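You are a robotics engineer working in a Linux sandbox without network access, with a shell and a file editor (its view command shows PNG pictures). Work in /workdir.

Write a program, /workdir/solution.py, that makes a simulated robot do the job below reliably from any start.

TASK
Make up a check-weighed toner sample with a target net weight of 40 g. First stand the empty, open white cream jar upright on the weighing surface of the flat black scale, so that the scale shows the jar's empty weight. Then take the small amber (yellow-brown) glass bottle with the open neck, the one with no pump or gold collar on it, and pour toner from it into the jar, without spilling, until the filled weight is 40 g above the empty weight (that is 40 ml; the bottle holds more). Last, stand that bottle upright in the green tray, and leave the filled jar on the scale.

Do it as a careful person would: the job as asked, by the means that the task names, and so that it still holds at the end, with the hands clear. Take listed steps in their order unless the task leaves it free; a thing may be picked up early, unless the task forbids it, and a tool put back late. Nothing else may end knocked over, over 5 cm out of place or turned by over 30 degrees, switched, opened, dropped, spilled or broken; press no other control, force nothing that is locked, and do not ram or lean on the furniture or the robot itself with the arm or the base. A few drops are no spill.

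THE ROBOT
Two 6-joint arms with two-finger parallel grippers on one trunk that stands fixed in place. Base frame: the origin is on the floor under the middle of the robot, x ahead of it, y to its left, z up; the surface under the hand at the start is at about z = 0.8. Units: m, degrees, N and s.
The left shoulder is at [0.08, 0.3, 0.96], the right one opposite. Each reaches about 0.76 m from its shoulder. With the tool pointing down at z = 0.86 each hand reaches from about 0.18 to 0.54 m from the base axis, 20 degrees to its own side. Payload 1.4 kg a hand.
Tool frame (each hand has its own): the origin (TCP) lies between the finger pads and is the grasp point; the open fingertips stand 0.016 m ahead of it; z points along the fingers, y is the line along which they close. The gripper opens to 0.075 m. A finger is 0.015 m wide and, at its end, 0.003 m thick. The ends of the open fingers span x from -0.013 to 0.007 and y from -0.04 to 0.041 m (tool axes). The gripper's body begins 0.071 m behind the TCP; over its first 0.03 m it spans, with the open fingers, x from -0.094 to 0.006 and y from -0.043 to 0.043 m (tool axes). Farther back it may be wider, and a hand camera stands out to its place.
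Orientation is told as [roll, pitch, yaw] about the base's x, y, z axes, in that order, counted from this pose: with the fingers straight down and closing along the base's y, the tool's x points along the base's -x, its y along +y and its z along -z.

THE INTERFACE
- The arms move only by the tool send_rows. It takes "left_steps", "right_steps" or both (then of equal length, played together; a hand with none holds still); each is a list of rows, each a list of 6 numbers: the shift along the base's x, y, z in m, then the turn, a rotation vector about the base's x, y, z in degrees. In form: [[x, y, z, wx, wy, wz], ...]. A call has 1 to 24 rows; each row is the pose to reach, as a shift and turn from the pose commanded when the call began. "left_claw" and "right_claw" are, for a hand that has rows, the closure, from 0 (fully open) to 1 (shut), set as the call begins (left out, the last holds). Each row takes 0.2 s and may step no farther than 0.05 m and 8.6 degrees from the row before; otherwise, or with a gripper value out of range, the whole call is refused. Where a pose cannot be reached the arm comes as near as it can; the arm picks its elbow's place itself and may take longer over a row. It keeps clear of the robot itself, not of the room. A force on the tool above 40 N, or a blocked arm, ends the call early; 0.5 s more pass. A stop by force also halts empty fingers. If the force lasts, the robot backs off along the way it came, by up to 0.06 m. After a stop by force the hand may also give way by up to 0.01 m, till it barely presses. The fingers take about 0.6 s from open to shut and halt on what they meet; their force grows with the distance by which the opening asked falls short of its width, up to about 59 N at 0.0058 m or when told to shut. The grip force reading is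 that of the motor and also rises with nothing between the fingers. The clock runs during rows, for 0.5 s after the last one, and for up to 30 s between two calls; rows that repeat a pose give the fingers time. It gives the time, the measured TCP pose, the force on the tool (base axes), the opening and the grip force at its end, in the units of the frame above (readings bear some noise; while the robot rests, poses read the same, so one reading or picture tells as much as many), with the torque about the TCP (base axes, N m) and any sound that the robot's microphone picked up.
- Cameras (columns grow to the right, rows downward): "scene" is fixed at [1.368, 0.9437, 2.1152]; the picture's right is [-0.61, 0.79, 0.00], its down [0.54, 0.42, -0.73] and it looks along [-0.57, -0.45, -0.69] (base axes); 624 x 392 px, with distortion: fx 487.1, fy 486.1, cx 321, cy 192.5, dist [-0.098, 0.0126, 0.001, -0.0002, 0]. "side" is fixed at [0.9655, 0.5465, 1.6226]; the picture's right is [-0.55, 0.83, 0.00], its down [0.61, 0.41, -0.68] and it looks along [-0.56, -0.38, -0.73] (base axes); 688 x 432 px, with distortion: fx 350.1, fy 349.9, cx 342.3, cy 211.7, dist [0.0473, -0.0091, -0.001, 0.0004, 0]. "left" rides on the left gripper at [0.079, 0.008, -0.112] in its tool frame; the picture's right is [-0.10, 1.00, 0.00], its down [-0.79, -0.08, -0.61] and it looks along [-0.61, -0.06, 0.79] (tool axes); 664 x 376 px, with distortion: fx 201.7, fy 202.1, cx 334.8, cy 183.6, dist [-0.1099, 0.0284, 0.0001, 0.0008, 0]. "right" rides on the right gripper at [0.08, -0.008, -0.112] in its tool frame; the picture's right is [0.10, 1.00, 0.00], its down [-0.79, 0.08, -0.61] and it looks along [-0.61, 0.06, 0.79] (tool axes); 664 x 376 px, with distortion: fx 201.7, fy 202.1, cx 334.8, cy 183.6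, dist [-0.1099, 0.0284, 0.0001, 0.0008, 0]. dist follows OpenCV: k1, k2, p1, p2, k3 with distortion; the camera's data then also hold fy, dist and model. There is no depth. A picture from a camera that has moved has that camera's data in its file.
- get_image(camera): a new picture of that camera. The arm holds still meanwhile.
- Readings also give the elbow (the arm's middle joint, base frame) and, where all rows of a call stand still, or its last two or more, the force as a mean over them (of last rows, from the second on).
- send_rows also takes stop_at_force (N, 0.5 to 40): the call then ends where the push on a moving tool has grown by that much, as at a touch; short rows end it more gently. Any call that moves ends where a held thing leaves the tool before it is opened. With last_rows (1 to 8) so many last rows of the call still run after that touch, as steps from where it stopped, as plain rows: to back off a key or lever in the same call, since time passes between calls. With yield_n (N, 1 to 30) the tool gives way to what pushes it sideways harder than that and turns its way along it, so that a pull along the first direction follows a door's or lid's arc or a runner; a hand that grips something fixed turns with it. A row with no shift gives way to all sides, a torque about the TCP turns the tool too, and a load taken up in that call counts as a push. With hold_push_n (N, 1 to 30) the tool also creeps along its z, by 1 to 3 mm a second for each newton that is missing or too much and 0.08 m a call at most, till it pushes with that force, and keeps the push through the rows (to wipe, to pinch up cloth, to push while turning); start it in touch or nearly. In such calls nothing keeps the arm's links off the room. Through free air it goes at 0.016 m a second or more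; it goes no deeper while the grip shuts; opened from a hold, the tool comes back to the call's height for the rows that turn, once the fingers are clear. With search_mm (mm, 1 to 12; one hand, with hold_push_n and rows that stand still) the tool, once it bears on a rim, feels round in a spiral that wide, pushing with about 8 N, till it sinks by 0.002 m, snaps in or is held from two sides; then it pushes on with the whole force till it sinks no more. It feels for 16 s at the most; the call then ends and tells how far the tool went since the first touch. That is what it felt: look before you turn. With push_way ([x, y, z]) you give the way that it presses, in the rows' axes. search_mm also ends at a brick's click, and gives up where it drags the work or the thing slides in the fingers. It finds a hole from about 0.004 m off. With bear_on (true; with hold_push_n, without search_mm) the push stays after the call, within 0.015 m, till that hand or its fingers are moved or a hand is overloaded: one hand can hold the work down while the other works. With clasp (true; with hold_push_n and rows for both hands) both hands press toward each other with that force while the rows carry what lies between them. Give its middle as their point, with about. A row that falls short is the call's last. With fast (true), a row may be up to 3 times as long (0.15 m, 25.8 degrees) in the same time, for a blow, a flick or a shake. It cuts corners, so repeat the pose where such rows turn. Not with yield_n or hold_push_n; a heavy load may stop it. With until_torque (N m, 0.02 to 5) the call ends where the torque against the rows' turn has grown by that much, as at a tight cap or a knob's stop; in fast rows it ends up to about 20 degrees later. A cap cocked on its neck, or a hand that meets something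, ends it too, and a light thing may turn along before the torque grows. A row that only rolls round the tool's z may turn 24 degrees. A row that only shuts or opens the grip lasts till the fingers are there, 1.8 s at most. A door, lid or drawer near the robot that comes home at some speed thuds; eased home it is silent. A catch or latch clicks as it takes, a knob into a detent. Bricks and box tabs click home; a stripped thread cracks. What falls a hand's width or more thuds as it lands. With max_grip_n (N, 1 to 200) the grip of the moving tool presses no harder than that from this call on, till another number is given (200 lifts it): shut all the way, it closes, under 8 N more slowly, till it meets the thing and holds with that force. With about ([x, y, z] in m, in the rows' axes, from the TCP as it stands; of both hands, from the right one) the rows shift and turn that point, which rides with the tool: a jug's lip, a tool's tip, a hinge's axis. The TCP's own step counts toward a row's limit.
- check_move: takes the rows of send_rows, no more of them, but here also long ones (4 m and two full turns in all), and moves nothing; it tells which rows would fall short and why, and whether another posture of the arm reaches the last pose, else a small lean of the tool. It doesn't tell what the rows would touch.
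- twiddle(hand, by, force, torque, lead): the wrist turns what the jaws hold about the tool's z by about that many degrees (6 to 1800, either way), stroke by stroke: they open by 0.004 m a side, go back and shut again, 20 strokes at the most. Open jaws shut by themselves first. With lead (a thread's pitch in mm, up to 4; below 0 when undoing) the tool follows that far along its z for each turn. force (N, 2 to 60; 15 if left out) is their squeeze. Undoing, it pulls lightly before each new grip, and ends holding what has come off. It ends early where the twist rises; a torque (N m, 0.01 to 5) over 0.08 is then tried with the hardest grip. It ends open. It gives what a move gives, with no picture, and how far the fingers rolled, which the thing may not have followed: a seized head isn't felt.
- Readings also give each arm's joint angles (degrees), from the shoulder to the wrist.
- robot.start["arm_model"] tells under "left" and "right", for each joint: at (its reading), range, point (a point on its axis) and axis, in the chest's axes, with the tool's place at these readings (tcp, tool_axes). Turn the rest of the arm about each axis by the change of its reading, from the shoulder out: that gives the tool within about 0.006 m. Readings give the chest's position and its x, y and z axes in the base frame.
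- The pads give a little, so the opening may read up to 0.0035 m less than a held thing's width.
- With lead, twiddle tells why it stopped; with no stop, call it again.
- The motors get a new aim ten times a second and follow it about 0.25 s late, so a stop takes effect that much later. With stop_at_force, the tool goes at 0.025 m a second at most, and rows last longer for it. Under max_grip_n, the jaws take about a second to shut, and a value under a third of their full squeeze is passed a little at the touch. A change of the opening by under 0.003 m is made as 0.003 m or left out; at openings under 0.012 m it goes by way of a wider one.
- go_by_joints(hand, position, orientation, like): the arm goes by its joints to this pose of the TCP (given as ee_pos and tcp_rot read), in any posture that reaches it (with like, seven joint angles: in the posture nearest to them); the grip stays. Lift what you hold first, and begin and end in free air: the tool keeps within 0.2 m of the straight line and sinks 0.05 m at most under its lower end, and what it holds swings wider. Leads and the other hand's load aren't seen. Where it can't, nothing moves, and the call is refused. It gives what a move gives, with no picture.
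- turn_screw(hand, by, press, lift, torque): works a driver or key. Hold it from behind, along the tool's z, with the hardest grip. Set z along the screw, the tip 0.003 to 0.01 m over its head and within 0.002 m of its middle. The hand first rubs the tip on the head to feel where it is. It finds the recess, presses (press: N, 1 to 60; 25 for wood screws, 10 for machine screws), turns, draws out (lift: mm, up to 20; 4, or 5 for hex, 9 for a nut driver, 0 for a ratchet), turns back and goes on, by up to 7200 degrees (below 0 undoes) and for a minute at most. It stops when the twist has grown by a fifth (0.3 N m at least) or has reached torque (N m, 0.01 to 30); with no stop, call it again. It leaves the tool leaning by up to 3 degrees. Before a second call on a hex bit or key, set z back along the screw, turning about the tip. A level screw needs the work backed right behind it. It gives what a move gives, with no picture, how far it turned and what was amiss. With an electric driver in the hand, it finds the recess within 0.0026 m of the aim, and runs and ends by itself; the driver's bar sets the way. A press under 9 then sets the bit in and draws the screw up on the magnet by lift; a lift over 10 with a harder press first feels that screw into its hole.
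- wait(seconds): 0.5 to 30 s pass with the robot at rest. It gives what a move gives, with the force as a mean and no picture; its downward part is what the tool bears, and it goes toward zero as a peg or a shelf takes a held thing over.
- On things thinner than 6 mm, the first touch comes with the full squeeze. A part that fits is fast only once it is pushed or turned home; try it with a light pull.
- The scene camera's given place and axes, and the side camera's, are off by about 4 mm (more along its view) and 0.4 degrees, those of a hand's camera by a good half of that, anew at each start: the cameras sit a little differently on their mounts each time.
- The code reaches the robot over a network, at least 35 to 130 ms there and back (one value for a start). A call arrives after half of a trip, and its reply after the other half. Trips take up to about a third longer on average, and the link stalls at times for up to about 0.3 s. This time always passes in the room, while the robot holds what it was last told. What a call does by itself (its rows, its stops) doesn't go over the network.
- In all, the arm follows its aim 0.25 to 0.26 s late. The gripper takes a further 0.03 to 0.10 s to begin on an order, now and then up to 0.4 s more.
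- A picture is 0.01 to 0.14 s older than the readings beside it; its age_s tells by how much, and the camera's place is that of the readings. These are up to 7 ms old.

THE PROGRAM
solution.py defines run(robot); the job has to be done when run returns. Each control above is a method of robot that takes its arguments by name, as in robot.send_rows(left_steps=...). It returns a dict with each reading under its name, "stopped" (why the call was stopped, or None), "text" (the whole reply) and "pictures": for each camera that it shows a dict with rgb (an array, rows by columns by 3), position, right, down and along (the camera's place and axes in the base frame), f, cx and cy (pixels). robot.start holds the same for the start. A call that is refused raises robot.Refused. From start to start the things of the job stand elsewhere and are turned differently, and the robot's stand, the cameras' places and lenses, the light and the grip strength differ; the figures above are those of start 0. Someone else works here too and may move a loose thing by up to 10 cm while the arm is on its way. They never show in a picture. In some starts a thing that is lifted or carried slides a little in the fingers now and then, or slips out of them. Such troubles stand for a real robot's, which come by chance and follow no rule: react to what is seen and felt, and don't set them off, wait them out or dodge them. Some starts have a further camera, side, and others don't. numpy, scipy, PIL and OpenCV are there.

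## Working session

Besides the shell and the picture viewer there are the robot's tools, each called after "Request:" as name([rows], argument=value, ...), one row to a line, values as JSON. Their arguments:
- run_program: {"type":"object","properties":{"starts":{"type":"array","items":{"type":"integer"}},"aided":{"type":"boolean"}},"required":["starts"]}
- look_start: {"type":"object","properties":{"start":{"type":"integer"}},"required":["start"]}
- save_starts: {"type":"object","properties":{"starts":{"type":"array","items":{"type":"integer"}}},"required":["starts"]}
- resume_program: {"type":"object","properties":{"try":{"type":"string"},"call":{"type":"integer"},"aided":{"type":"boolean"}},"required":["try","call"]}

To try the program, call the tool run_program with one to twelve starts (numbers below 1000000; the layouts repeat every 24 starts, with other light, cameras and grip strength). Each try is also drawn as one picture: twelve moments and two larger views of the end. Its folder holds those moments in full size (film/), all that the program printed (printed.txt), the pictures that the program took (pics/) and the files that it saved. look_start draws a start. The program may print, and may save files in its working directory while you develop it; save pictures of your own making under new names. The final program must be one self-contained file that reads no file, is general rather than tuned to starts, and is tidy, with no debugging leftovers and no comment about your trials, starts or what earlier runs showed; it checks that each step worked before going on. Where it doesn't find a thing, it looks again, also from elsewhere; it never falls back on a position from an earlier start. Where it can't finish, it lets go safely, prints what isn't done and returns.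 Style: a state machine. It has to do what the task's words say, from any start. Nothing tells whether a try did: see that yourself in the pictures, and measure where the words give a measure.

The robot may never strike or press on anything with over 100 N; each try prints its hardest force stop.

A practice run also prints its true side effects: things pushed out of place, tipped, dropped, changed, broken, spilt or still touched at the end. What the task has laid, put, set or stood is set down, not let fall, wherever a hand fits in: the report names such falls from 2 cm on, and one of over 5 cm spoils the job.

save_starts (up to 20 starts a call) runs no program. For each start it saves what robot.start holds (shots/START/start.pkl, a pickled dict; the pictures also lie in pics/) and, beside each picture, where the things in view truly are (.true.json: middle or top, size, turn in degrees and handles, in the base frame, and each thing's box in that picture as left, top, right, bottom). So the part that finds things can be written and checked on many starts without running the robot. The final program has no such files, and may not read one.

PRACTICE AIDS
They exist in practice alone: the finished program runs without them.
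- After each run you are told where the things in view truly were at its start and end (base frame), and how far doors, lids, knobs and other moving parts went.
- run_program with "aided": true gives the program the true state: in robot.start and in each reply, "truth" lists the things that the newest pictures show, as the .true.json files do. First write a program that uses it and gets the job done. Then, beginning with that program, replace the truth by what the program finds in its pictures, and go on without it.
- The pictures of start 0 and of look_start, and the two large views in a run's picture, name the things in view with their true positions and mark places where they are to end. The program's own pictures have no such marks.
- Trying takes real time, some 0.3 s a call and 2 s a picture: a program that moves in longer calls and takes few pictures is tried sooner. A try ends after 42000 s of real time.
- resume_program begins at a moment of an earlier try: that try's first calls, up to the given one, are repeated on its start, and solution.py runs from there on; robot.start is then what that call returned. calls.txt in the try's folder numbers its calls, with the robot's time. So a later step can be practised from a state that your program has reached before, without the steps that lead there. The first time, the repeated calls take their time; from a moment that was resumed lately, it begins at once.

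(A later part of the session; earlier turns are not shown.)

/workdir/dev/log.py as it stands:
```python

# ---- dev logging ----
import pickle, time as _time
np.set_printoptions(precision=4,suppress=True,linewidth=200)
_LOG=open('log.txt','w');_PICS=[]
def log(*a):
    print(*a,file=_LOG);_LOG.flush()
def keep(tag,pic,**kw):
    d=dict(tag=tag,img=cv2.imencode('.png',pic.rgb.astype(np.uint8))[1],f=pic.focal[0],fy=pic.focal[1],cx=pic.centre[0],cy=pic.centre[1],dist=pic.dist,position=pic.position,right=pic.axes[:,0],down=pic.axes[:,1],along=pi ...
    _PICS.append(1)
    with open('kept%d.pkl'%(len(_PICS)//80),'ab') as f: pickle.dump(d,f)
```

Request:
run_program(starts=[51,59,60,61,63,65,66,67,68,70], aided=true)

```text
start 51: the program ran to its end; ended at 375 s after 337 calls; force stops 0; side effects: none; picture: runs/017_start51/film.png
truly, at the start (base frame, m): cream jar middle [0.373, -0.13, 0.828], turned 21.0 degrees; check scale pan top [0.501, 0.095, 0.818], turned -92.0 degrees; perfume bottle middle [0.424, 0.402, 0.844], turned -110.0 degrees; green pass tray top [0.764, 0.112, 0.804], turned 6.0 degrees; check scale middle [0.483, 0.095, 0.809], turned -92.0 degrees; check scale tare button middle [0.395, 0.043, 0.819], slid to -0.0 (shut 0.0, open 0.002); perfume bottle middle [0.659, -0.351, 0.848], turned 71.0 degrees; bottle collar middle [0.669, -0.206, 0.892], turned -121.0 degrees; crimped bottle middle [0.669, -0.206, 0.851], turned -121.0 degrees; perfume bottle middle [0.655, -0.471, 0.848], turned 51.0 degrees; bottle tray middle [0.697, -0.412, 0.817], turned -92.0 degrees; perfume bottle middle [0.739, -0.353, 0.848], turned 176.0 degrees; collar tray middle [0.706, -0.142, 0.817], turned -92.0 degrees; bottle collar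 middle [0.673, -0.076, 0.892], turned -174.0 degrees; crimped bottle middle [0.673, -0.076, 0.851], turned -174.0 degrees; wiping cloth middle [0.757, 0.377, 0.801], its own corners [[0.805, 0.476, 0.801], [0.804, 0.475, 0.803], [0.795, 0.278, 0.803], [0.797, 0.276, 0.801]], 54% lying open
truly, at the end (base frame, m): cream jar middle [0.509, 0.098, 0.846], turned 45.0 degrees; check scale pan top [0.501, 0.095, 0.818], turned -92.0 degrees; perfume bottle middle [0.719, 0.138, 0.848], turned -168.0 degrees; green pass tray top [0.764, 0.112, 0.804], turned 6.0 degrees; jar lid middle [0.641, -0.62, 0.851], turned 59.0 degrees; perfume bottle middle [0.655, -0.471, 0.848], turned 51.0 degrees; cream jar middle [0.641, -0.62, 0.828], turned 59.0 degrees; perfume bottle middle [0.659, -0.351, 0.848], turned 71.0 degrees
truly, parts that move: check scale tare button slides from 0 (shut) to 2 (open) mm: -0 at the start, -0 to -0 on the way, -0 at the end
pick_jar: the jar is not seen where it was
The empty jar weighs 40 g.
Done: the jar on the scale holds 40 g, and the bottle stands in the tray.

start 59: the program ran to its end; ended at 1058 s after 645 calls; force stops 0; side effects: used bottle tipped; spilled 34 ml or g; something was spilt; picture: runs/017_start59/film.png
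truly, at the start (base frame, m): cream jar middle [0.341, -0.276, 0.828], turned 67.0 degrees; check scale pan top [0.423, -0.016, 0.818], turned -87.0 degrees; perfume bottle middle [0.469, 0.303, 0.844], turned 12.0 degrees; green pass tray top [0.701, -0.001, 0.804], turned -3.0 degrees; bottle collar middle [0.614, -0.303, 0.892], turned -117.0 degrees; crimped bottle middle [0.614, -0.303, 0.851], turned -117.0 degrees; check scale tare button middle [0.322, -0.076, 0.819], slid to -0.0 (shut 0.0, open 0.002); bottle collar middle [0.608, -0.173, 0.892], turned -169.0 degrees; crimped bottle middle [0.608, -0.173, 0.851], turned -169.0 degrees; perfume bottle middle [0.616, -0.448, 0.848], turned 75.0 degrees; collar tray middle [0.646, -0.236, 0.817], turned -87.0 degrees; wiping cloth middle [0.657, 0.285, 0.801], its own corners [[0.698, 0.387, 0.801], [0.696, 0.387, 0.803], [0.703, 0.189, 0.803], [0.705, 0.188, 0.801]], 54% lying open; bottle collar middle [0.681, -0.234, 0.892], turned -11.0 degrees; check scale middle [0.405, -0.017, 0.809], turned -87.0 degrees; crimped bottle middle [0.681, -0.234, 0.851], turned -11.0 degrees; perfume bottle middle [0.696, -0.444, 0.848], turned -180.0 degrees
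truly, at the end (base frame, m): cream jar middle [0.429, -0.011, 0.846], turned 156.0 degrees; check scale pan top [0.423, -0.016, 0.818], turned -87.0 degrees; perfume bottle middle [0.406, 0.177, 0.821], turned -163.0 degrees; green pass tray top [0.701, -0.001, 0.804], turned -3.0 degrees; perfume bottle middle [0.616, -0.448, 0.848], turned 75.0 degrees; perfume bottle middle [0.622, -0.568, 0.848], turned 56.0 degrees; bottle collar middle [0.614, -0.303, 0.892], turned -117.0 degrees; jar lid middle [0.619, -0.718, 0.851], turned 63.0 degrees; bottle tray middle [0.659, -0.506, 0.817], turned -87.0 degrees; crimped bottle middle [0.614, -0.303, 0.851], turned -117.0 degrees; cream jar middle [0.619, -0.718, 0.828], turned 63.0 degrees; perfume bottle middle [0.696, -0.444, 0.848], turned -180.0 degrees; perfume bottle middle [0.701, -0.564, 0.848], turned 119.0 degrees
truly, parts that move: check scale tare button slides from 0 (shut) to 2 (open) mm: -0 at the start, -0 to -0 on the way, -0 at the end
pick_jar: the jar is not seen where it was
The empty jar weighs 40 g.
pour: the bottle slipped out of the left hand
pick_bottle: the bottle slipped out of the right hand
pick_bottle: the bottle slipped out of the right hand
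find_things: the bottle was not found
find_things: the bottle was not found
find_things: the bottle was not found
Not done: pouring 40 g (the jar holds 0 g); standing the bottle in the tray

start 60: the program ran to its end; ended at 349 s after 303 calls; force stops 0; side effects: none; picture: runs/017_start60/film.png
truly, at the start (base frame, m): cream jar middle [0.48, -0.455, 0.828], turned 32.0 degrees; check scale pan top [0.482, -0.134, 0.818], turned -86.0 degrees; perfume bottle middle [0.382, 0.217, 0.844], turned -27.0 degrees; green pass tray top [0.739, -0.073, 0.804], turned 95.0 degrees; wiping cloth middle [0.71, 0.171, 0.801], its own corners [[0.75, 0.274, 0.801], [0.748, 0.274, 0.803], [0.758, 0.076, 0.803], [0.76, 0.075, 0.801]], 54% lying open; check scale tare button middle [0.382, -0.195, 0.819], slid to -0.0 (shut 0.0, open 0.002); check scale middle [0.464, -0.135, 0.809], turned -86.0 degrees; perfume bottle middle [0.682, -0.562, 0.848], turned 76.0 degrees
truly, at the end (base frame, m): cream jar middle [0.488, -0.131, 0.846], turned 69.0 degrees; check scale pan top [0.482, -0.134, 0.818], turned -86.0 degrees; perfume bottle middle [0.715, -0.141, 0.848], turned -46.0 degrees; green pass tray top [0.739, -0.073, 0.804], turned 95.0 degrees; check scale tare button middle [0.382, -0.195, 0.819], slid to -0.0 (shut 0.0, open 0.002); bottle collar middle [0.677, -0.417, 0.892], turned -116.0 degrees; perfume bottle middle [0.682, -0.562, 0.848], turned 76.0 degrees; crimped bottle middle [0.677, -0.417, 0.851], turned -116.0 degrees
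truly, parts that move: check scale tare button slides from 0 (shut) to 2 (open) mm: -0 at the start, -0 to -0 on the way, -0 at the end
The empty jar weighs 40 g.
Done: the jar on the scale holds 40 g, and the bottle stands in the tray.

start 61: the program ran to its end; ended at 344 s after 303 calls; force stops 0; side effects: none; picture: runs/017_start61/film.png
truly, at the start (base frame, m): cream jar middle [0.351, -0.227, 0.828], turned 142.0 degrees; check scale pan top [0.43, 0.034, 0.818], turned -85.0 degrees; perfume bottle middle [0.336, 0.263, 0.844], turned -121.0 degrees; green pass tray top [0.696, 0.096, 0.804], turned 32.0 degrees; bottle collar middle [0.633, -0.243, 0.892], turned -114.0 degrees; crimped bottle middle [0.633, -0.243, 0.851], turned -114.0 degrees; perfume bottle middle [0.641, -0.388, 0.848], turned 78.0 degrees; wiping cloth middle [0.649, 0.346, 0.801], its own corners [[0.685, 0.45, 0.801], [0.684, 0.449, 0.803], [0.699, 0.252, 0.803], [0.702, 0.251, 0.801]], 54% lying open; check scale middle [0.412, 0.033, 0.809], turned -85.0 degrees; check scale tare button middle [0.331, -0.03, 0.819], slid to -0.0 (shut 0.0, open 0.002); bottle collar middle [0.621, -0.114, 0.892], turned -167.0 degrees; crimped bottle middle [0.621, -0.114, 0.851], turned -167.0 degrees; collar tray middle [0.662, -0.175, 0.817], turned -85.0 degrees; bottle collar middle [0.697, -0.172, 0.892], turned -9.0 degrees; crimped bottle middle [0.697, -0.172, 0.851], turned -9.0 degrees; perfume bottle middle [0.653, -0.507, 0.848], turned 58.0 degrees
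truly, at the end (base frame, m): cream jar middle [0.438, 0.04, 0.846], turned 171.0 degrees; perfume bottle middle [0.655, 0.051, 0.848], turned -143.0 degrees; green pass tray top [0.696, 0.096, 0.804], turned 32.0 degrees; perfume bottle middle [0.653, -0.507, 0.848], turned 58.0 degrees; perfume bottle middle [0.641, -0.388, 0.848], turned 78.0 degrees; jar lid middle [0.656, -0.658, 0.851], turned 66.0 degrees; cream jar middle [0.656, -0.658, 0.828], turned 66.0 degrees; bottle tray middle [0.687, -0.444, 0.817], turned -85.0 degrees; bottle collar middle [0.633, -0.243, 0.892], turned -114.0 degrees
truly, parts that move: check scale tare button slides from 0 (shut) to 2 (open) mm: -0 at the start, -0 to -0 on the way, -0 at the end
The empty jar weighs 40 g.
Done: the jar on the scale holds 40 g, and the bottle stands in the tray.

start 63: the program ran to its end; ended at 355 s after 304 calls; force stops 0; side effects: none; picture: runs/017_start63/film.png
truly, at the start (base frame, m): cream jar middle [0.537, -0.191, 0.828], turned 53.0 degrees; check scale pan top [0.476, 0.004, 0.818], turned -88.0 degrees; perfume bottle middle [0.398, 0.185, 0.844], turned -47.0 degrees; green pass tray top [0.717, 0.049, 0.804], turned 90.0 degrees; check scale tare button middle [0.374, -0.055, 0.819], slid to -0.0 (shut 0.0, open 0.002); bottle collar middle [0.664, -0.285, 0.892], turned -117.0 degrees; crimped bottle middle [0.664, -0.285, 0.851], turned -117.0 degrees; bottle collar middle [0.659, -0.155, 0.892], turned -170.0 degrees; perfume bottle middle [0.664, -0.43, 0.848], turned 75.0 degrees; crimped bottle middle [0.659, -0.155, 0.851], turned -170.0 degrees; check scale middle [0.458, 0.003, 0.809], turned -88.0 degrees; collar tray middle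 [0.696, -0.218, 0.817], turned -88.0 degrees; wiping cloth middle [0.713, 0.303, 0.801], its own corners [[0.755, 0.405, 0.801], [0.753, 0.404, 0.803], [0.758, 0.206, 0.803], [0.76, 0.205, 0.801]], 54% lying open; bottle collar middle [0.731, -0.217, 0.892], turned -12.0 degrees; crimped bottle middle [0.731, -0.217, 0.851], turned -12.0 degrees; bottle tray middle [0.706, -0.488, 0.817], turned -88.0 degrees
truly, at the end (base frame, m): cream jar middle [0.483, 0.007, 0.846], turned 76.0 degrees; perfume bottle middle [0.682, 0.091, 0.848], turned -20.0 degrees; green pass tray top [0.717, 0.049, 0.804], turned 90.0 degrees; perfume bottle middle [0.668, -0.55, 0.848], turned 55.0 degrees; perfume bottle middle [0.664, -0.43, 0.848], turned 75.0 degrees; jar lid middle [0.664, -0.7, 0.851], turned 63.0 degrees; bottle collar middle [0.664, -0.285, 0.892], turned -117.0 degrees
truly, parts that move: check scale tare button slides from 0 (shut) to 2 (open) mm: -0 at the start, -0 to -0 on the way, -0 at the end
The empty jar weighs 40 g.
Done: the jar on the scale holds 40 g, and the bottle stands in the tray.

start 65: the program ran to its end; ended at 398 s after 335 calls; force stops 0; side effects: none; picture: runs/017_start65/film.png
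truly, at the start (base frame, m): cream jar middle [0.301, -0.113, 0.828], turned 91.0 degrees; check scale pan top [0.367, 0.022, 0.818], turned -90.0 degrees; perfume bottle middle [0.283, 0.149, 0.844], turned -117.0 degrees; green pass tray top [0.638, 0.045, 0.804], turned 96.0 degrees; bottle collar middle [0.545, -0.272, 0.892], turned -119.0 degrees; crimped bottle middle [0.545, -0.272, 0.851], turned -119.0 degrees; perfume bottle middle [0.541, -0.417, 0.848], turned 73.0 degrees; bottle collar middle [0.545, -0.142, 0.892], turned -172.0 degrees; collar tray middle [0.58, -0.207, 0.817], turned -90.0 degrees; crimped bottle middle [0.545, -0.142, 0.851], turned -172.0 degrees; wiping cloth middle [0.613, 0.313, 0.801], its own corners [[0.659, 0.413, 0.801], [0.658, 0.413, 0.803], [0.655, 0.215, 0.803], [0.657, 0.214, 0.801]], 54% lying open; bottle collar middle [0.615, -0.207, 0.892], turned -14.0 degrees; crimped bottle middle [0.615, -0.207, 0.851], turned -14.0 degrees; perfume bottle middle [0.621, -0.417, 0.848], turned 178.0 degrees; bottle tray middle [0.581, -0.477, 0.817], turned -90.0 degrees; perfume bottle middle [0.541, -0.537, 0.848], turned 53.0 degrees
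truly, at the end (base frame, m): cream jar middle [0.372, 0.027, 0.846], turned 70.0 degrees; check scale pan top [0.367, 0.022, 0.818], turned -90.0 degrees; perfume bottle middle [0.608, -0.004, 0.848], turned -160.0 degrees; green pass tray top [0.638, 0.045, 0.804], turned 96.0 degrees; perfume bottle middle [0.541, -0.537, 0.848], turned 53.0 degrees; perfume bottle middle [0.541, -0.417, 0.848], turned 73.0 degrees; jar lid middle [0.531, -0.687, 0.851], turned 61.0 degrees; cream jar middle [0.531, -0.687, 0.828], turned 61.0 degrees; bottle tray middle [0.581, -0.477, 0.817], turned -90.0 degrees; perfume bottle middle [0.621, -0.537, 0.848], turned 116.0 degrees; bottle collar middle [0.545, -0.272, 0.892], turned -119.0 degrees; perfume bottle middle [0.621, -0.417, 0.848], turned 178.0 degrees; crimped bottle middle [0.545, -0.272, 0.851], turned -119.0 degrees; wiping cloth middle [0.613, 0.313, 0.801], its own corners [[0.659, 0.413, 0.801], [0.658, 0.413, 0.803], [0.655, 0.215, 0.803], [0.657, 0.214, 0.801]], 54% lying open
truly, parts that move: check scale tare button slides from 0 (shut) to 2 (open) mm: -0 at the start, -0 to -0 on the way, -0 at the end
pick_jar: the jar is not seen where it was
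The empty jar weighs 40 g.
Done: the jar on the scale holds 40 g, and the bottle stands in the tray.

start 66: the program ran to its end; ended at 365 s after 309 calls; force stops 0; side effects: none; picture: runs/017_start66/film.png
truly, at the start (base frame, m): cream jar middle [0.322, -0.141, 0.828], turned -158.0 degrees; check scale pan top [0.424, 0.045, 0.818], turned -92.0 degrees; perfume bottle middle [0.386, 0.181, 0.844], turned 149.0 degrees; green pass tray top [0.707, 0.065, 0.804], turned -9.0 degrees; bottle collar middle [0.589, -0.257, 0.892], turned -122.0 degrees; crimped bottle middle [0.589, -0.257, 0.851], turned -122.0 degrees; perfume bottle middle [0.578, -0.402, 0.848], turned 70.0 degrees; bottle collar middle [0.594, -0.127, 0.892], turned -174.0 degrees; collar tray middle [0.626, -0.193, 0.817], turned -92.0 degrees; check scale middle [0.406, 0.046, 0.809], turned -92.0 degrees; crimped bottle middle [0.594, -0.127, 0.851], turned -174.0 degrees; bottle tray middle [0.615, -0.463, 0.817], turned -92.0 degrees; bottle collar middle [0.661, -0.195, 0.892], turned -16.0 degrees; perfume bottle middle [0.658, -0.405, 0.848], turned 175.0 degrees; perfume bottle middle [0.573, -0.521, 0.848], turned 51.0 degrees; crimped bottle middle [0.661, -0.195, 0.851], turned -16.0 degrees
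truly, at the end (base frame, m): cream jar middle [0.431, 0.041, 0.846], turned -133.0 degrees; perfume bottle middle [0.675, 0.071, 0.848], turned -178.0 degrees; green pass tray top [0.707, 0.065, 0.804], turned -9.0 degrees; perfume bottle middle [0.573, -0.521, 0.848], turned 51.0 degrees; jar lid middle [0.557, -0.671, 0.851], turned 58.0 degrees; perfume bottle middle [0.578, -0.402, 0.848], turned 70.0 degrees; cream jar middle [0.557, -0.671, 0.828], turned 58.0 degrees; bottle tray middle [0.615, -0.463, 0.817], turned -92.0 degrees; perfume bottle middle [0.653, -0.525, 0.848], turned 114.0 degrees; bottle collar middle [0.589, -0.257, 0.892], turned -122.0 degrees; perfume bottle middle [0.658, -0.405, 0.848], turned 175.0 degrees; crimped bottle middle [0.589, -0.257, 0.851], turned -122.0 degrees
truly, parts that move: check scale tare button slides from 0 (shut) to 2 (open) mm: -0 at the start, -0 to -0 on the way, -0 at the end
The empty jar weighs 40 g.
Done: the jar on the scale holds 41 g, and the bottle stands in the tray.

start 67: the program ran to its end; ended at 375 s after 322 calls; force stops 0; side effects: spilled 5 ml or g; something was spilt; picture: runs/017_start67/film.png
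truly, at the start (base frame, m): cream jar middle [0.654, -0.143, 0.828], turned 115.0 degrees; check scale pan top [0.609, 0.016, 0.818], turned -50.0 degrees; perfume bottle middle [0.422, 0.098, 0.844], turned -95.0 degrees; green pass tray top [0.792, 0.278, 0.804], turned -141.0 degrees; wiping cloth middle [0.614, 0.397, 0.801], its own corners [[0.585, 0.504, 0.801], [0.585, 0.502, 0.803], [0.709, 0.348, 0.803], [0.711, 0.349, 0.801]], 54% lying open; check scale tare button middle [0.564, -0.093, 0.819], slid to -0.0 (shut 0.0, open 0.002); check scale middle [0.595, 0.005, 0.809], turned -50.0 degrees; pass tray middle [0.792, 0.278, 0.817], turned -141.0 degrees
truly, at the end (base frame, m): cream jar middle [0.583, 0.016, 0.846], turned 89.0 degrees; check scale pan top [0.609, 0.016, 0.818], turned -50.0 degrees; perfume bottle middle [0.745, 0.261, 0.848], turned -48.0 degrees; green pass tray top [0.792, 0.278, 0.804], turned -141.0 degrees; wiping cloth middle [0.614, 0.397, 0.801], its own corners [[0.585, 0.504, 0.801], [0.585, 0.502, 0.803], [0.709, 0.348, 0.803], [0.711, 0.349, 0.801]], 54% lying open
truly, parts that move: check scale tare button slides from 0 (shut) to 2 (open) mm: -0 at the start, -0 to -0 on the way, -0 at the end
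pick_jar: the jar is not seen where it was
The empty jar weighs 40 g.
Done: the jar on the scale holds 40 g, and the bottle stands in the tray.

start 68: the program ran to its end; ended at 340 s after 305 calls; force stops 0; side effects: none; picture: runs/017_start68/film.png
truly, at the start (base frame, m): cream jar middle [0.35, -0.131, 0.828], turned -112.0 degrees; check scale pan top [0.404, 0.071, 0.818], turned -83.0 degrees; perfume bottle middle [0.332, 0.308, 0.844], turned 149.0 degrees; green pass tray top [0.68, 0.113, 0.804], turned 9.0 degrees; bottle collar middle [0.614, -0.201, 0.892], turned -113.0 degrees; perfume bottle middle [0.625, -0.346, 0.848], turned 79.0 degrees; crimped bottle middle [0.614, -0.201, 0.851], turned -113.0 degrees; check scale middle [0.386, 0.069, 0.809], turned -83.0 degrees; wiping cloth middle [0.616, 0.388, 0.801], its own corners [[0.65, 0.493, 0.801], [0.649, 0.492, 0.803], [0.669, 0.296, 0.803], [0.671, 0.294, 0.801]], 54% lying open; perfume bottle middle [0.639, -0.465, 0.848], turned 60.0 degrees; bottle collar middle [0.599, -0.072, 0.892], turned -165.0 degrees; bottle tray middle [0.672, -0.401, 0.817], turned -83.0 degrees; collar tray middle [0.641, -0.133, 0.817], turned -83.0 degrees; crimped bottle middle [0.599, -0.072, 0.851], turned -165.0 degrees; perfume bottle middle [0.705, -0.337, 0.848], turned -176.0 degrees; check scale tare button middle [0.307, 0.005, 0.819], slid to -0.0 (shut 0.0, open 0.002)
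truly, at the end (base frame, m): cream jar middle [0.413, 0.067, 0.846], turned -88.0 degrees; check scale pan top [0.404, 0.071, 0.818], turned -83.0 degrees; perfume bottle middle [0.627, 0.078, 0.848], turned 126.0 degrees; green pass tray top [0.68, 0.113, 0.804], turned 9.0 degrees; perfume bottle middle [0.639, -0.465, 0.848], turned 60.0 degrees; jar lid middle [0.646, -0.615, 0.851], turned 67.0 degrees; wiping cloth middle [0.616, 0.388, 0.801], its own corners [[0.65, 0.493, 0.801], [0.649, 0.492, 0.803], [0.669, 0.296, 0.803], [0.671, 0.294, 0.801]], 54% lying open; cream jar middle [0.646, -0.615, 0.828], turned 67.0 degrees; perfume bottle middle [0.625, -0.346, 0.848], turned 79.0 degrees; bottle tray middle [0.672, -0.401, 0.817], turned -83.0 degrees
truly, parts that move: check scale tare button slides from 0 (shut) to 2 (open) mm: -0 at the start, -0 to -0 on the way, -0 at the end
The empty jar weighs 40 g.
Done: the jar on the scale holds 41 g, and the bottle stands in the tray.

start 70: the program ran to its end; ended at 373 s after 287 calls; force stops 0; side effects: used bottle tipped; used bottle is still touched; picture: runs/017_start70/film.png
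truly, at the start (base frame, m): cream jar middle [0.435, -0.253, 0.828], turned 136.0 degrees; check scale pan top [0.479, -0.008, 0.818], turned -94.0 degrees; perfume bottle middle [0.349, 0.286, 0.845], turned 167.0 degrees; green pass tray top [0.73, -0.04, 0.804], turned 176.0 degrees; bottle collar middle [0.636, -0.314, 0.892], turned -123.0 degrees; crimped bottle middle [0.636, -0.314, 0.851], turned -123.0 degrees; check scale tare button middle [0.371, -0.056, 0.819], slid to -0.0 (shut 0.0, open 0.002); bottle collar middle [0.644, -0.184, 0.892], turned -176.0 degrees; crimped bottle middle [0.644, -0.184, 0.851], turned -176.0 degrees; perfume bottle middle [0.621, -0.458, 0.848], turned 69.0 degrees; collar tray middle [0.675, -0.251, 0.817], turned -94.0 degrees; check scale middle [0.461, -0.007, 0.809], turned -94.0 degrees; bottle collar middle [0.71, -0.254, 0.892], turned -18.0 degrees; crimped bottle middle [0.71, -0.254, 0.851], turned -18.0 degrees; perfume bottle middle [0.701, -0.464, 0.848], turned 174.0 degrees; bottle tray middle [0.657, -0.521, 0.817], turned -94.0 degrees
truly, at the end (base frame, m): cream jar middle [0.482, -0.006, 0.846], turned 168.0 degrees; check scale pan top [0.479, -0.008, 0.818], turned -94.0 degrees; perfume bottle middle [0.46, 0.023, 0.919], turned 58.0 degrees; green pass tray top [0.73, -0.04, 0.804], turned 176.0 degrees; check scale middle [0.461, -0.007, 0.809], turned -94.0 degrees; check scale tare button middle [0.371, -0.056, 0.819], slid to -0.0 (shut 0.0, open 0.002); bottle collar middle [0.644, -0.184, 0.892], turned -176.0 degrees; crimped bottle middle [0.644, -0.184, 0.851], turned -176.0 degrees; pass tray middle [0.73, -0.04, 0.817], turned 176.0 degrees; collar tray middle [0.675, -0.251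, 0.817], turned -94.0 degrees; bottle collar middle [0.71, -0.254, 0.892], turned -18.0 degrees; wiping cloth middle [0.745, 0.265, 0.801], its own corners [[0.797, 0.362, 0.801], [0.796, 0.362, 0.803], [0.779, 0.165, 0.803], [0.782, 0.163, 0.801]], 54% lying open; crimped bottle middle [0.71, -0.254, 0.851], turned -18.0 degrees; bottle collar middle [0.636, -0.314, 0.892], turned -123.0 degrees; crimped bottle middle [0.636, -0.314, 0.851], turned -123.0 degrees
truly, parts that move: check scale tare button slides from 0 (shut) to 2 (open) mm: -0 at the start, -0 to -0 on the way, -0 at the end
The empty jar weighs 40 g.
pick_bottle: the bottle slipped out of the right hand
pick_bottle: the bottle slipped out of the right hand
pour: the display could not be read
recover: the left arm was stopped on its way
recover: the left arm was stopped on its way
recover: the left arm was stopped on its way
recover: the left arm was stopped on its way
recover: the left arm was stopped on its way
recover: the left arm was stopped on its way
recover: the left arm was stopped on its way
recover: the left arm was stopped on its way
recover: the left arm was stopped on its way
recover: the left arm was stopped on its way
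recover: the left arm was stopped on its way
recover: the left arm was stopped on its way
recover: the left arm was stopped on its way
recover: the left arm was stopped on its way
recover: the left arm was stopped on its way
recover: the left arm was stopped on its way
recover: the left arm was stopped on its way
recover: the left arm was stopped on its way
recover: the left arm was stopped on its way
Not done: pouring 40 g (the jar holds 0 g); standing the bottle in the tray
```

```bash
cd /workdir && wc -l src/* && cat dev/build.sh dev/final.sh
```

```text
  155 src/10_geometry.py
  189 src/20_camera.py
  225 src/30_things.py
   68 src/35_display.py
  261 src/40_arm.py
  234 src/50_planning.py
  173 src/60_finding.py
  292 src/70_bench.py
  324 src/80_job.py
 1921 total
#!/bin/bash
# build.sh [extra dev files...]
cd /workdir; cat src/*.py dev/log.py dev/aid.py $(for f in "$@"; do echo dev/$f.py; done) > solution.py; python -m py_compile solution.py && rm -rf __pycache__
#!/bin/bash
cd /workdir; cat src/*.py | grep -v '#DEV$' > solution.py; python -m py_compile solution.py && rm -rf __pycache__
```

```bash
cd /workdir && cat src/80_job.py | head -520
```

```text
# ----------------------------------------------------------------------------
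# The job, as a state machine
# ----------------------------------------------------------------------------

NET_WEIGHT, TOLERANCE = 40.0, 1.3
GRAMS_PER_DEGREE = 2.0
SIGHTINGS = 6
TRIES = 7


class Job:
    """Each state does one step, checks it, and returns the next state. A step that has not
    worked raises Trouble, which leads to `recover` or, in the end, to `give_up`."""

    def __init__(self, robot):
        self.bench = Bench(robot)
        self.arms, self.things = self.bench.arms, self.bench.things
        self.set_down = set()
        self.empty_weight = None
        self.net_weight = 0.0
        self.poured = False

    def run(self):
        state, visits = self.clear_view, collections.Counter()
        while state:
            log('STATE', state.__name__, self.bench.reading['t'])  #DEV
            visits[state] += 1
            if visits[state] > (3 * TRIES if state == self.recover else TRIES):
                state = self.give_up
            try:
                state = state()
            except (Trouble, self.bench.robot.Refused) as trouble:
                print(f"{state.__name__}: {trouble}")
                log('TROUBLE', trouble)  #DEV
                state = self.recover

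    def stands_on(self, kind, base):
        """Whether a vessel has been set down on a base, not just fallen there, and is still on it."""
        known = kind in self.things and base in self.things
        return kind in self.set_down and known and self.things[base].carries(self.things[kind])

    def next_step(self):
        if any(arm.holds_badly for arm in self.arms):
            return self.put_aside
        if Scale not in self.things:
            return self.find_scale
        if any(len(arm.sightings) < SIGHTINGS for arm in self.arms):
            return self.calibrate
        if self.bench.missing:
            return self.find_things
        if self.bench.holder(Jar):
            return self.place_jar
        if not self.stands_on(Jar, Scale):
            return self.put_aside if self.bench.holder(Bottle) else self.pick_jar
        if self.empty_weight is None:
            return self.weigh_empty
        if self.bench.holder(Bottle):
            return self.place_bottle if self.poured else self.pour
        if not (self.poured and self.stands_on(Bottle, Tray)):
            return self.pick_bottle
        return self.check_result

    # Getting to know the bench

    def clear_view(self):
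        for arm in self.arms:
            arm.let_go()
            self.bench.park(arm)
        return self.find_scale

    def find_scale(self):
        self.bench.find(Scale)
        return self.next_step()

    def calibrate(self):
        """Each arm learns its own errors from unlike views of the scale."""
        scale = self.things[Scale]
        for arm in self.arms:
            def sameness(joints):
                return sum(np.exp(-(length(joints - seen[0]) / 60.0) ** 2) for seen in arm.sightings)

            self.bench.park(self.bench.other(arm))
            arm.forget()
            for _ in self.bench.views([arm], scale.foot, 0.25, 75.0, 2 * SIGHTINGS, sameness):
                arm.sight(self.bench.look(arm), scale)
                if len(arm.sightings) >= SIGHTINGS:
                    break
            if len(arm.sightings) < SIGHTINGS or arm.misfit > 40.0:
                arm.forget()
                self.bench.lose(Scale)
        self.things[Scale] = scale.slid(*np.mean([arm.error[15:] for arm in self.arms], 0))
        for arm in self.arms:
            arm.anchor(self.things[Scale])
        self.bench.park(*self.arms)
        self.bench.align_fixed_cameras()
        return self.next_step()

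    def find_things(self):
        for kind in self.bench.missing:
            self.bench.find(kind)
        self.bench.map_clutter()
        return self.next_step()

    # The jar

    def pick_jar(self):
        def cost(choice):
            arm, lean = choice
            room = self.bench.room(arm, Jar, [])
            put = plan_put(arm, room, ideal_grip(Jar, lean), *self.things[Scale].spots())
            return plan_pick(arm, room, self.things[Jar], lean).cost + min(put.cost, 8.0) + abs(lean - 30) / 80

        arm, lean = min(itertools.product(self.arms, (15.0, 30.0, 40.0, 50.0, 56.0)), key=cost)
        return self.pick(arm, Jar, lean)

    def place_jar(self):
        return self.place(Jar, Scale)

    def pick(self, arm, kind, lean):
        self.set_down.discard(kind)
        self.bench.pick(arm, kind, lean)
        return self.next_step()

    def place(self, kind, base):
        arm = self.bench.holder(kind)
        self.bench.park(self.bench.other(arm))
        plan = plan_put(arm, self.bench.room(arm), arm.grip, *self.things[base].spots())
        if plan.cost == np.inf:
            return self.pass_on
        plan.needed_for('put')  #DEV
        self.bench.move(arm, plan.joints[0])
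        self.bench.confirm(base)
        self.bench.put(arm, plan)
        self.set_down.add(kind)
        self.bench.track(kind, arm)
        return self.next_step()

    def weigh_jar(self):
        """Reads the display from close by, with both hands off the jar."""
        for reader in self.bench.views(self.arms, self.things[Scale].display.foot, 0.17, 70.0, 6):
            weight = self.bench.weigh([reader], 5)
            if weight is not None:
                return weight if weight > 5.0 else self.bench.lose(Jar)
        self.bench.lose(Scale)

    def weigh_empty(self):
        self.empty_weight = self.weigh_jar()
        print(f"The empty jar weighs {self.empty_weight:.0f} g.")
        return self.next_step()

    # The bottle

    def pick_bottle(self):
        bottle, jar, display = self.things[Bottle], self.things[Jar], self.things[Scale].display

        def cost(choice):
            arm, lean = choice
            room, grip = self.bench.room(arm, Bottle, []), ideal_grip(Bottle, lean)
            pour = 0.0 if self.poured else plan_pour(arm, room, grip, jar, display, bottle.foot).cost
            put = plan_put(arm, room, grip, *self.things[Tray].spots()).cost
            return plan_pick(arm, room, bottle, lean).cost + min(pour, 12.0) + min(put, 4.0)

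        arm, lean = min(itertools.product(self.arms, (56.0, 50.0, 44.0, 60.0)), key=cost)
        return self.pick(arm, Bottle, lean)

    def pour(self):
        arm, jar, scale = self.bench.holder(Bottle), self.things[Jar], self.things[Scale]
        helper = self.bench.other(arm)
        self.bench.park(helper)
        plan = plan_pour(arm, self.bench.room(arm), arm.grip, jar, scale.display, arm.held.foot)
        if plan.cost == np.inf:
            return self.pass_on
        plan.needed_for(f'pour {np.array(plan.way)}')  #DEV
        self.hold_beside_jar(arm, plan)
        self.bench.move(arm, plan.joints[0])
        self.bench.confirm(Scale)
        arm.sight(self.bench.look(arm), scale)
        with arm.trying(plan):
            self.watch(helper, plan)
            pouring = Pouring(arm, self.things[Jar], plan.way)
            try:
                self.dose(pouring, [helper, arm])
            finally:
                if arm.grip:
                    pouring.end()
        self.net_weight = self.weigh_net([helper, arm], 3)
        self.poured = self.net_weight > NET_WEIGHT - TOLERANCE
        if self.poured:
            self.bench.park(helper)
            self.hold_beside_jar(arm, plan)
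        return self.next_step()

    def watch(self, helper, pour):
        """Brings the free hand to where it reads the display, and makes sure that the jar has not moved."""
        jar, display, pourer = self.things[Jar], self.things[Scale].display.foot, self.bench.room(helper).spheres

        def drawbacks(joints):
            position, R = helper.chain.pose(joints)
            camera = position + R @ helper.mount[0]
            coarseness = length(camera - display) / np.maximum(unit(camera - display)[:, 2], 0.1)
            unseen = [hidden(point, camera, pourer) | ~helper.would_show(point, position, R, None)
                      for point in jar.at(jar.SPHERES[::3, :3])]
            return 1.5 * np.mean(unseen, 0) + 4.0 * np.maximum(coarseness - 0.42, 0.0)

        for _ in self.bench.views([helper], display, 0.18, 70.0, 4, drawbacks, pour.joints):
            log('  lacks H', round(length(helper.camera[0] - display), 2), round(unit(helper.camera[0] - display)[2], 2), *[round(p.shows(jar.outline(p.position).points).mean(), 2) for p in map(self.bench.look, (helper,))])  #DEV
            if self.bench.read([helper]) is not None:
                break
        if length(self.bench.track(Jar, helper, pour.arm) - jar.foot) < 0.008:
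            self.things[Jar] = jar

    def hold_beside_jar(self, arm, pour):
        """The open bottle goes to the jar and from it upright, and is tilted only there."""
        plan = plan_beside(arm, self.bench.room(arm), self.things[Jar], pour.joints[0])
        if plan.cost < np.inf:
            plan.needed_for('beside')  #DEV
            self.bench.move(arm, plan.joints[0])
            self.bench.check_hold(arm, 0.005)

    def weigh_net(self, readers, count):
        weight = self.bench.weigh(readers, count)
        if weight is None:
            raise Trouble("the display could not be read")
        return weight - self.empty_weight if weight > self.empty_weight - 5.0 else self.bench.lose(Jar)

    def dose(self, pouring, readers):
        """Tilts further in steps that shrink as the weight comes near."""
        self.net_weight, step = self.weigh_net(readers, 2), 0.0
        while self.net_weight < NET_WEIGHT - 0.6:
            if pouring.tilt >= (POUR_TILTS[-1] + 6.0 if self.net_weight > 2.0 else 90.0):
                raise Trouble("no more toner comes")
            self.bench.check_hold(pouring.arm, 0.008)
            pouring.tilt_to(pouring.tilt + step)
            expected = self.net_weight + step * GRAMS_PER_DEGREE
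            self.net_weight = self.weigh_net(readers, 2 if expected < NET_WEIGHT - 8.0 else 3)
            while self.net_weight > expected + 8.0 and pouring.lift_off_rim():
                log('  TOUCH', self.net_weight)  #DEV
                self.net_weight = self.weigh_net(readers, 2)
            log('  POUR', round(pouring.tilt, 1), round(float(pouring.arm.held.tilt), 1), round(self.net_weight, 1), self.bench.reading['t'])  #DEV
            longest = 9.0 if pouring.tilt < 80.0 else 4.0
            step = np.clip(0.75 * (NET_WEIGHT - self.net_weight) / GRAMS_PER_DEGREE, 0.6, longest)

    def place_bottle(self):
        return self.place(Bottle, Tray)

    # Detours

    def pass_on(self):
        """Stands what is held near the bench's middle, to be taken anew by either hand."""
        self.bench.put_aside(self.bench.holder(Vessel), BENCH_MIDDLE)
        return self.next_step()

    def put_aside(self):
        """Stands what is held on the nearest free spot."""
        arm = self.bench.holder(Vessel)
        self.bench.put_aside(arm, arm.held.foot)
        return self.next_step()

    def recover(self):
        for arm in self.bench.free_arms:
            arm.let_go()
        for arm in self.arms:
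            self.bench.rise_clear(arm)
        self.bench.park(*self.bench.free_arms)
        return self.next_step()

    # The end

    def check_result(self):
        self.net_weight = self.weigh_jar() - self.empty_weight
        self.poured = self.net_weight > NET_WEIGHT - 2 * TOLERANCE
        if not self.poured:
            return self.next_step()
        self.bench.park(*self.arms)
        verdict = "Done" if self.net_weight < NET_WEIGHT + 2 * TOLERANCE else "Not on target"
        print(f"{verdict}: the jar on the scale holds {self.net_weight:.0f} g, and the bottle stands in the tray.")

    def give_up(self):
        for arm in self.arms * 3:
            with contextlib.suppress(Trouble, self.bench.robot.Refused):
                if arm.grip:
                    self.bench.put_aside(arm, self.bench.last_seen[type(arm.grip)])
                arm.let_go()
                self.bench.park(arm)
        steps = {"standing the jar on the scale": self.stands_on(Jar, Scale),
                 f"pouring {NET_WEIGHT:.0f} g (the jar holds {self.net_weight:.0f} g)": self.poured,
                 "standing the bottle in the tray": self.stands_on(Bottle, Tray)}
        print("Not done: " + ("; ".join(step for step, done in steps.items() if not done) or "the final check"))


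class Pouring:
    """The bottle tilting about its lip, over the jar."""

    def __init__(self, arm, jar, way):
        self.arm, self.jar, self.way = arm, jar, way
        self.tilt, self.rise = POUR_TILTS[0], 0.0

    def postures(self, tilts, rise):
        joints, slack = self.arm.chain.solve(*pouring_pose(self.arm.grip, self.jar, self.way, tilts, rise))
        if slack[0] < 0.2:
            raise Trouble("the bottle cannot be tilted that far")
        return joints[slack >= 0.2]

    def tilt_to(self, tilt):
        lead = self.arm.lead + self.arm.miss * [0.9, 0.9, 0.9, 0.0, 0.0, 0.0]
        self.arm.follow(self.postures(np.array([tilt]), self.rise), 0.5, lead)
        if tilt == self.tilt:
            self.arm.settle(0.003)
        self.tilt = tilt

    def lift_off_rim(self):
        """Raises the bottle a little, as it seems to rest on the jar; False once it is too high for that."""
        if self.rise > 0.01:
            return False
        self.rise += 0.004
        self.arm.follow(self.postures(np.array([self.tilt]), self.rise), 0.5)
        return True

    def end(self):
        self.arm.follow(self.postures(np.linspace(self.tilt, POUR_TILTS[0], 7), np.linspace(self.rise, 0.015, 7)), 0.8)


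def run(robot):
    Job(robot).run()
```

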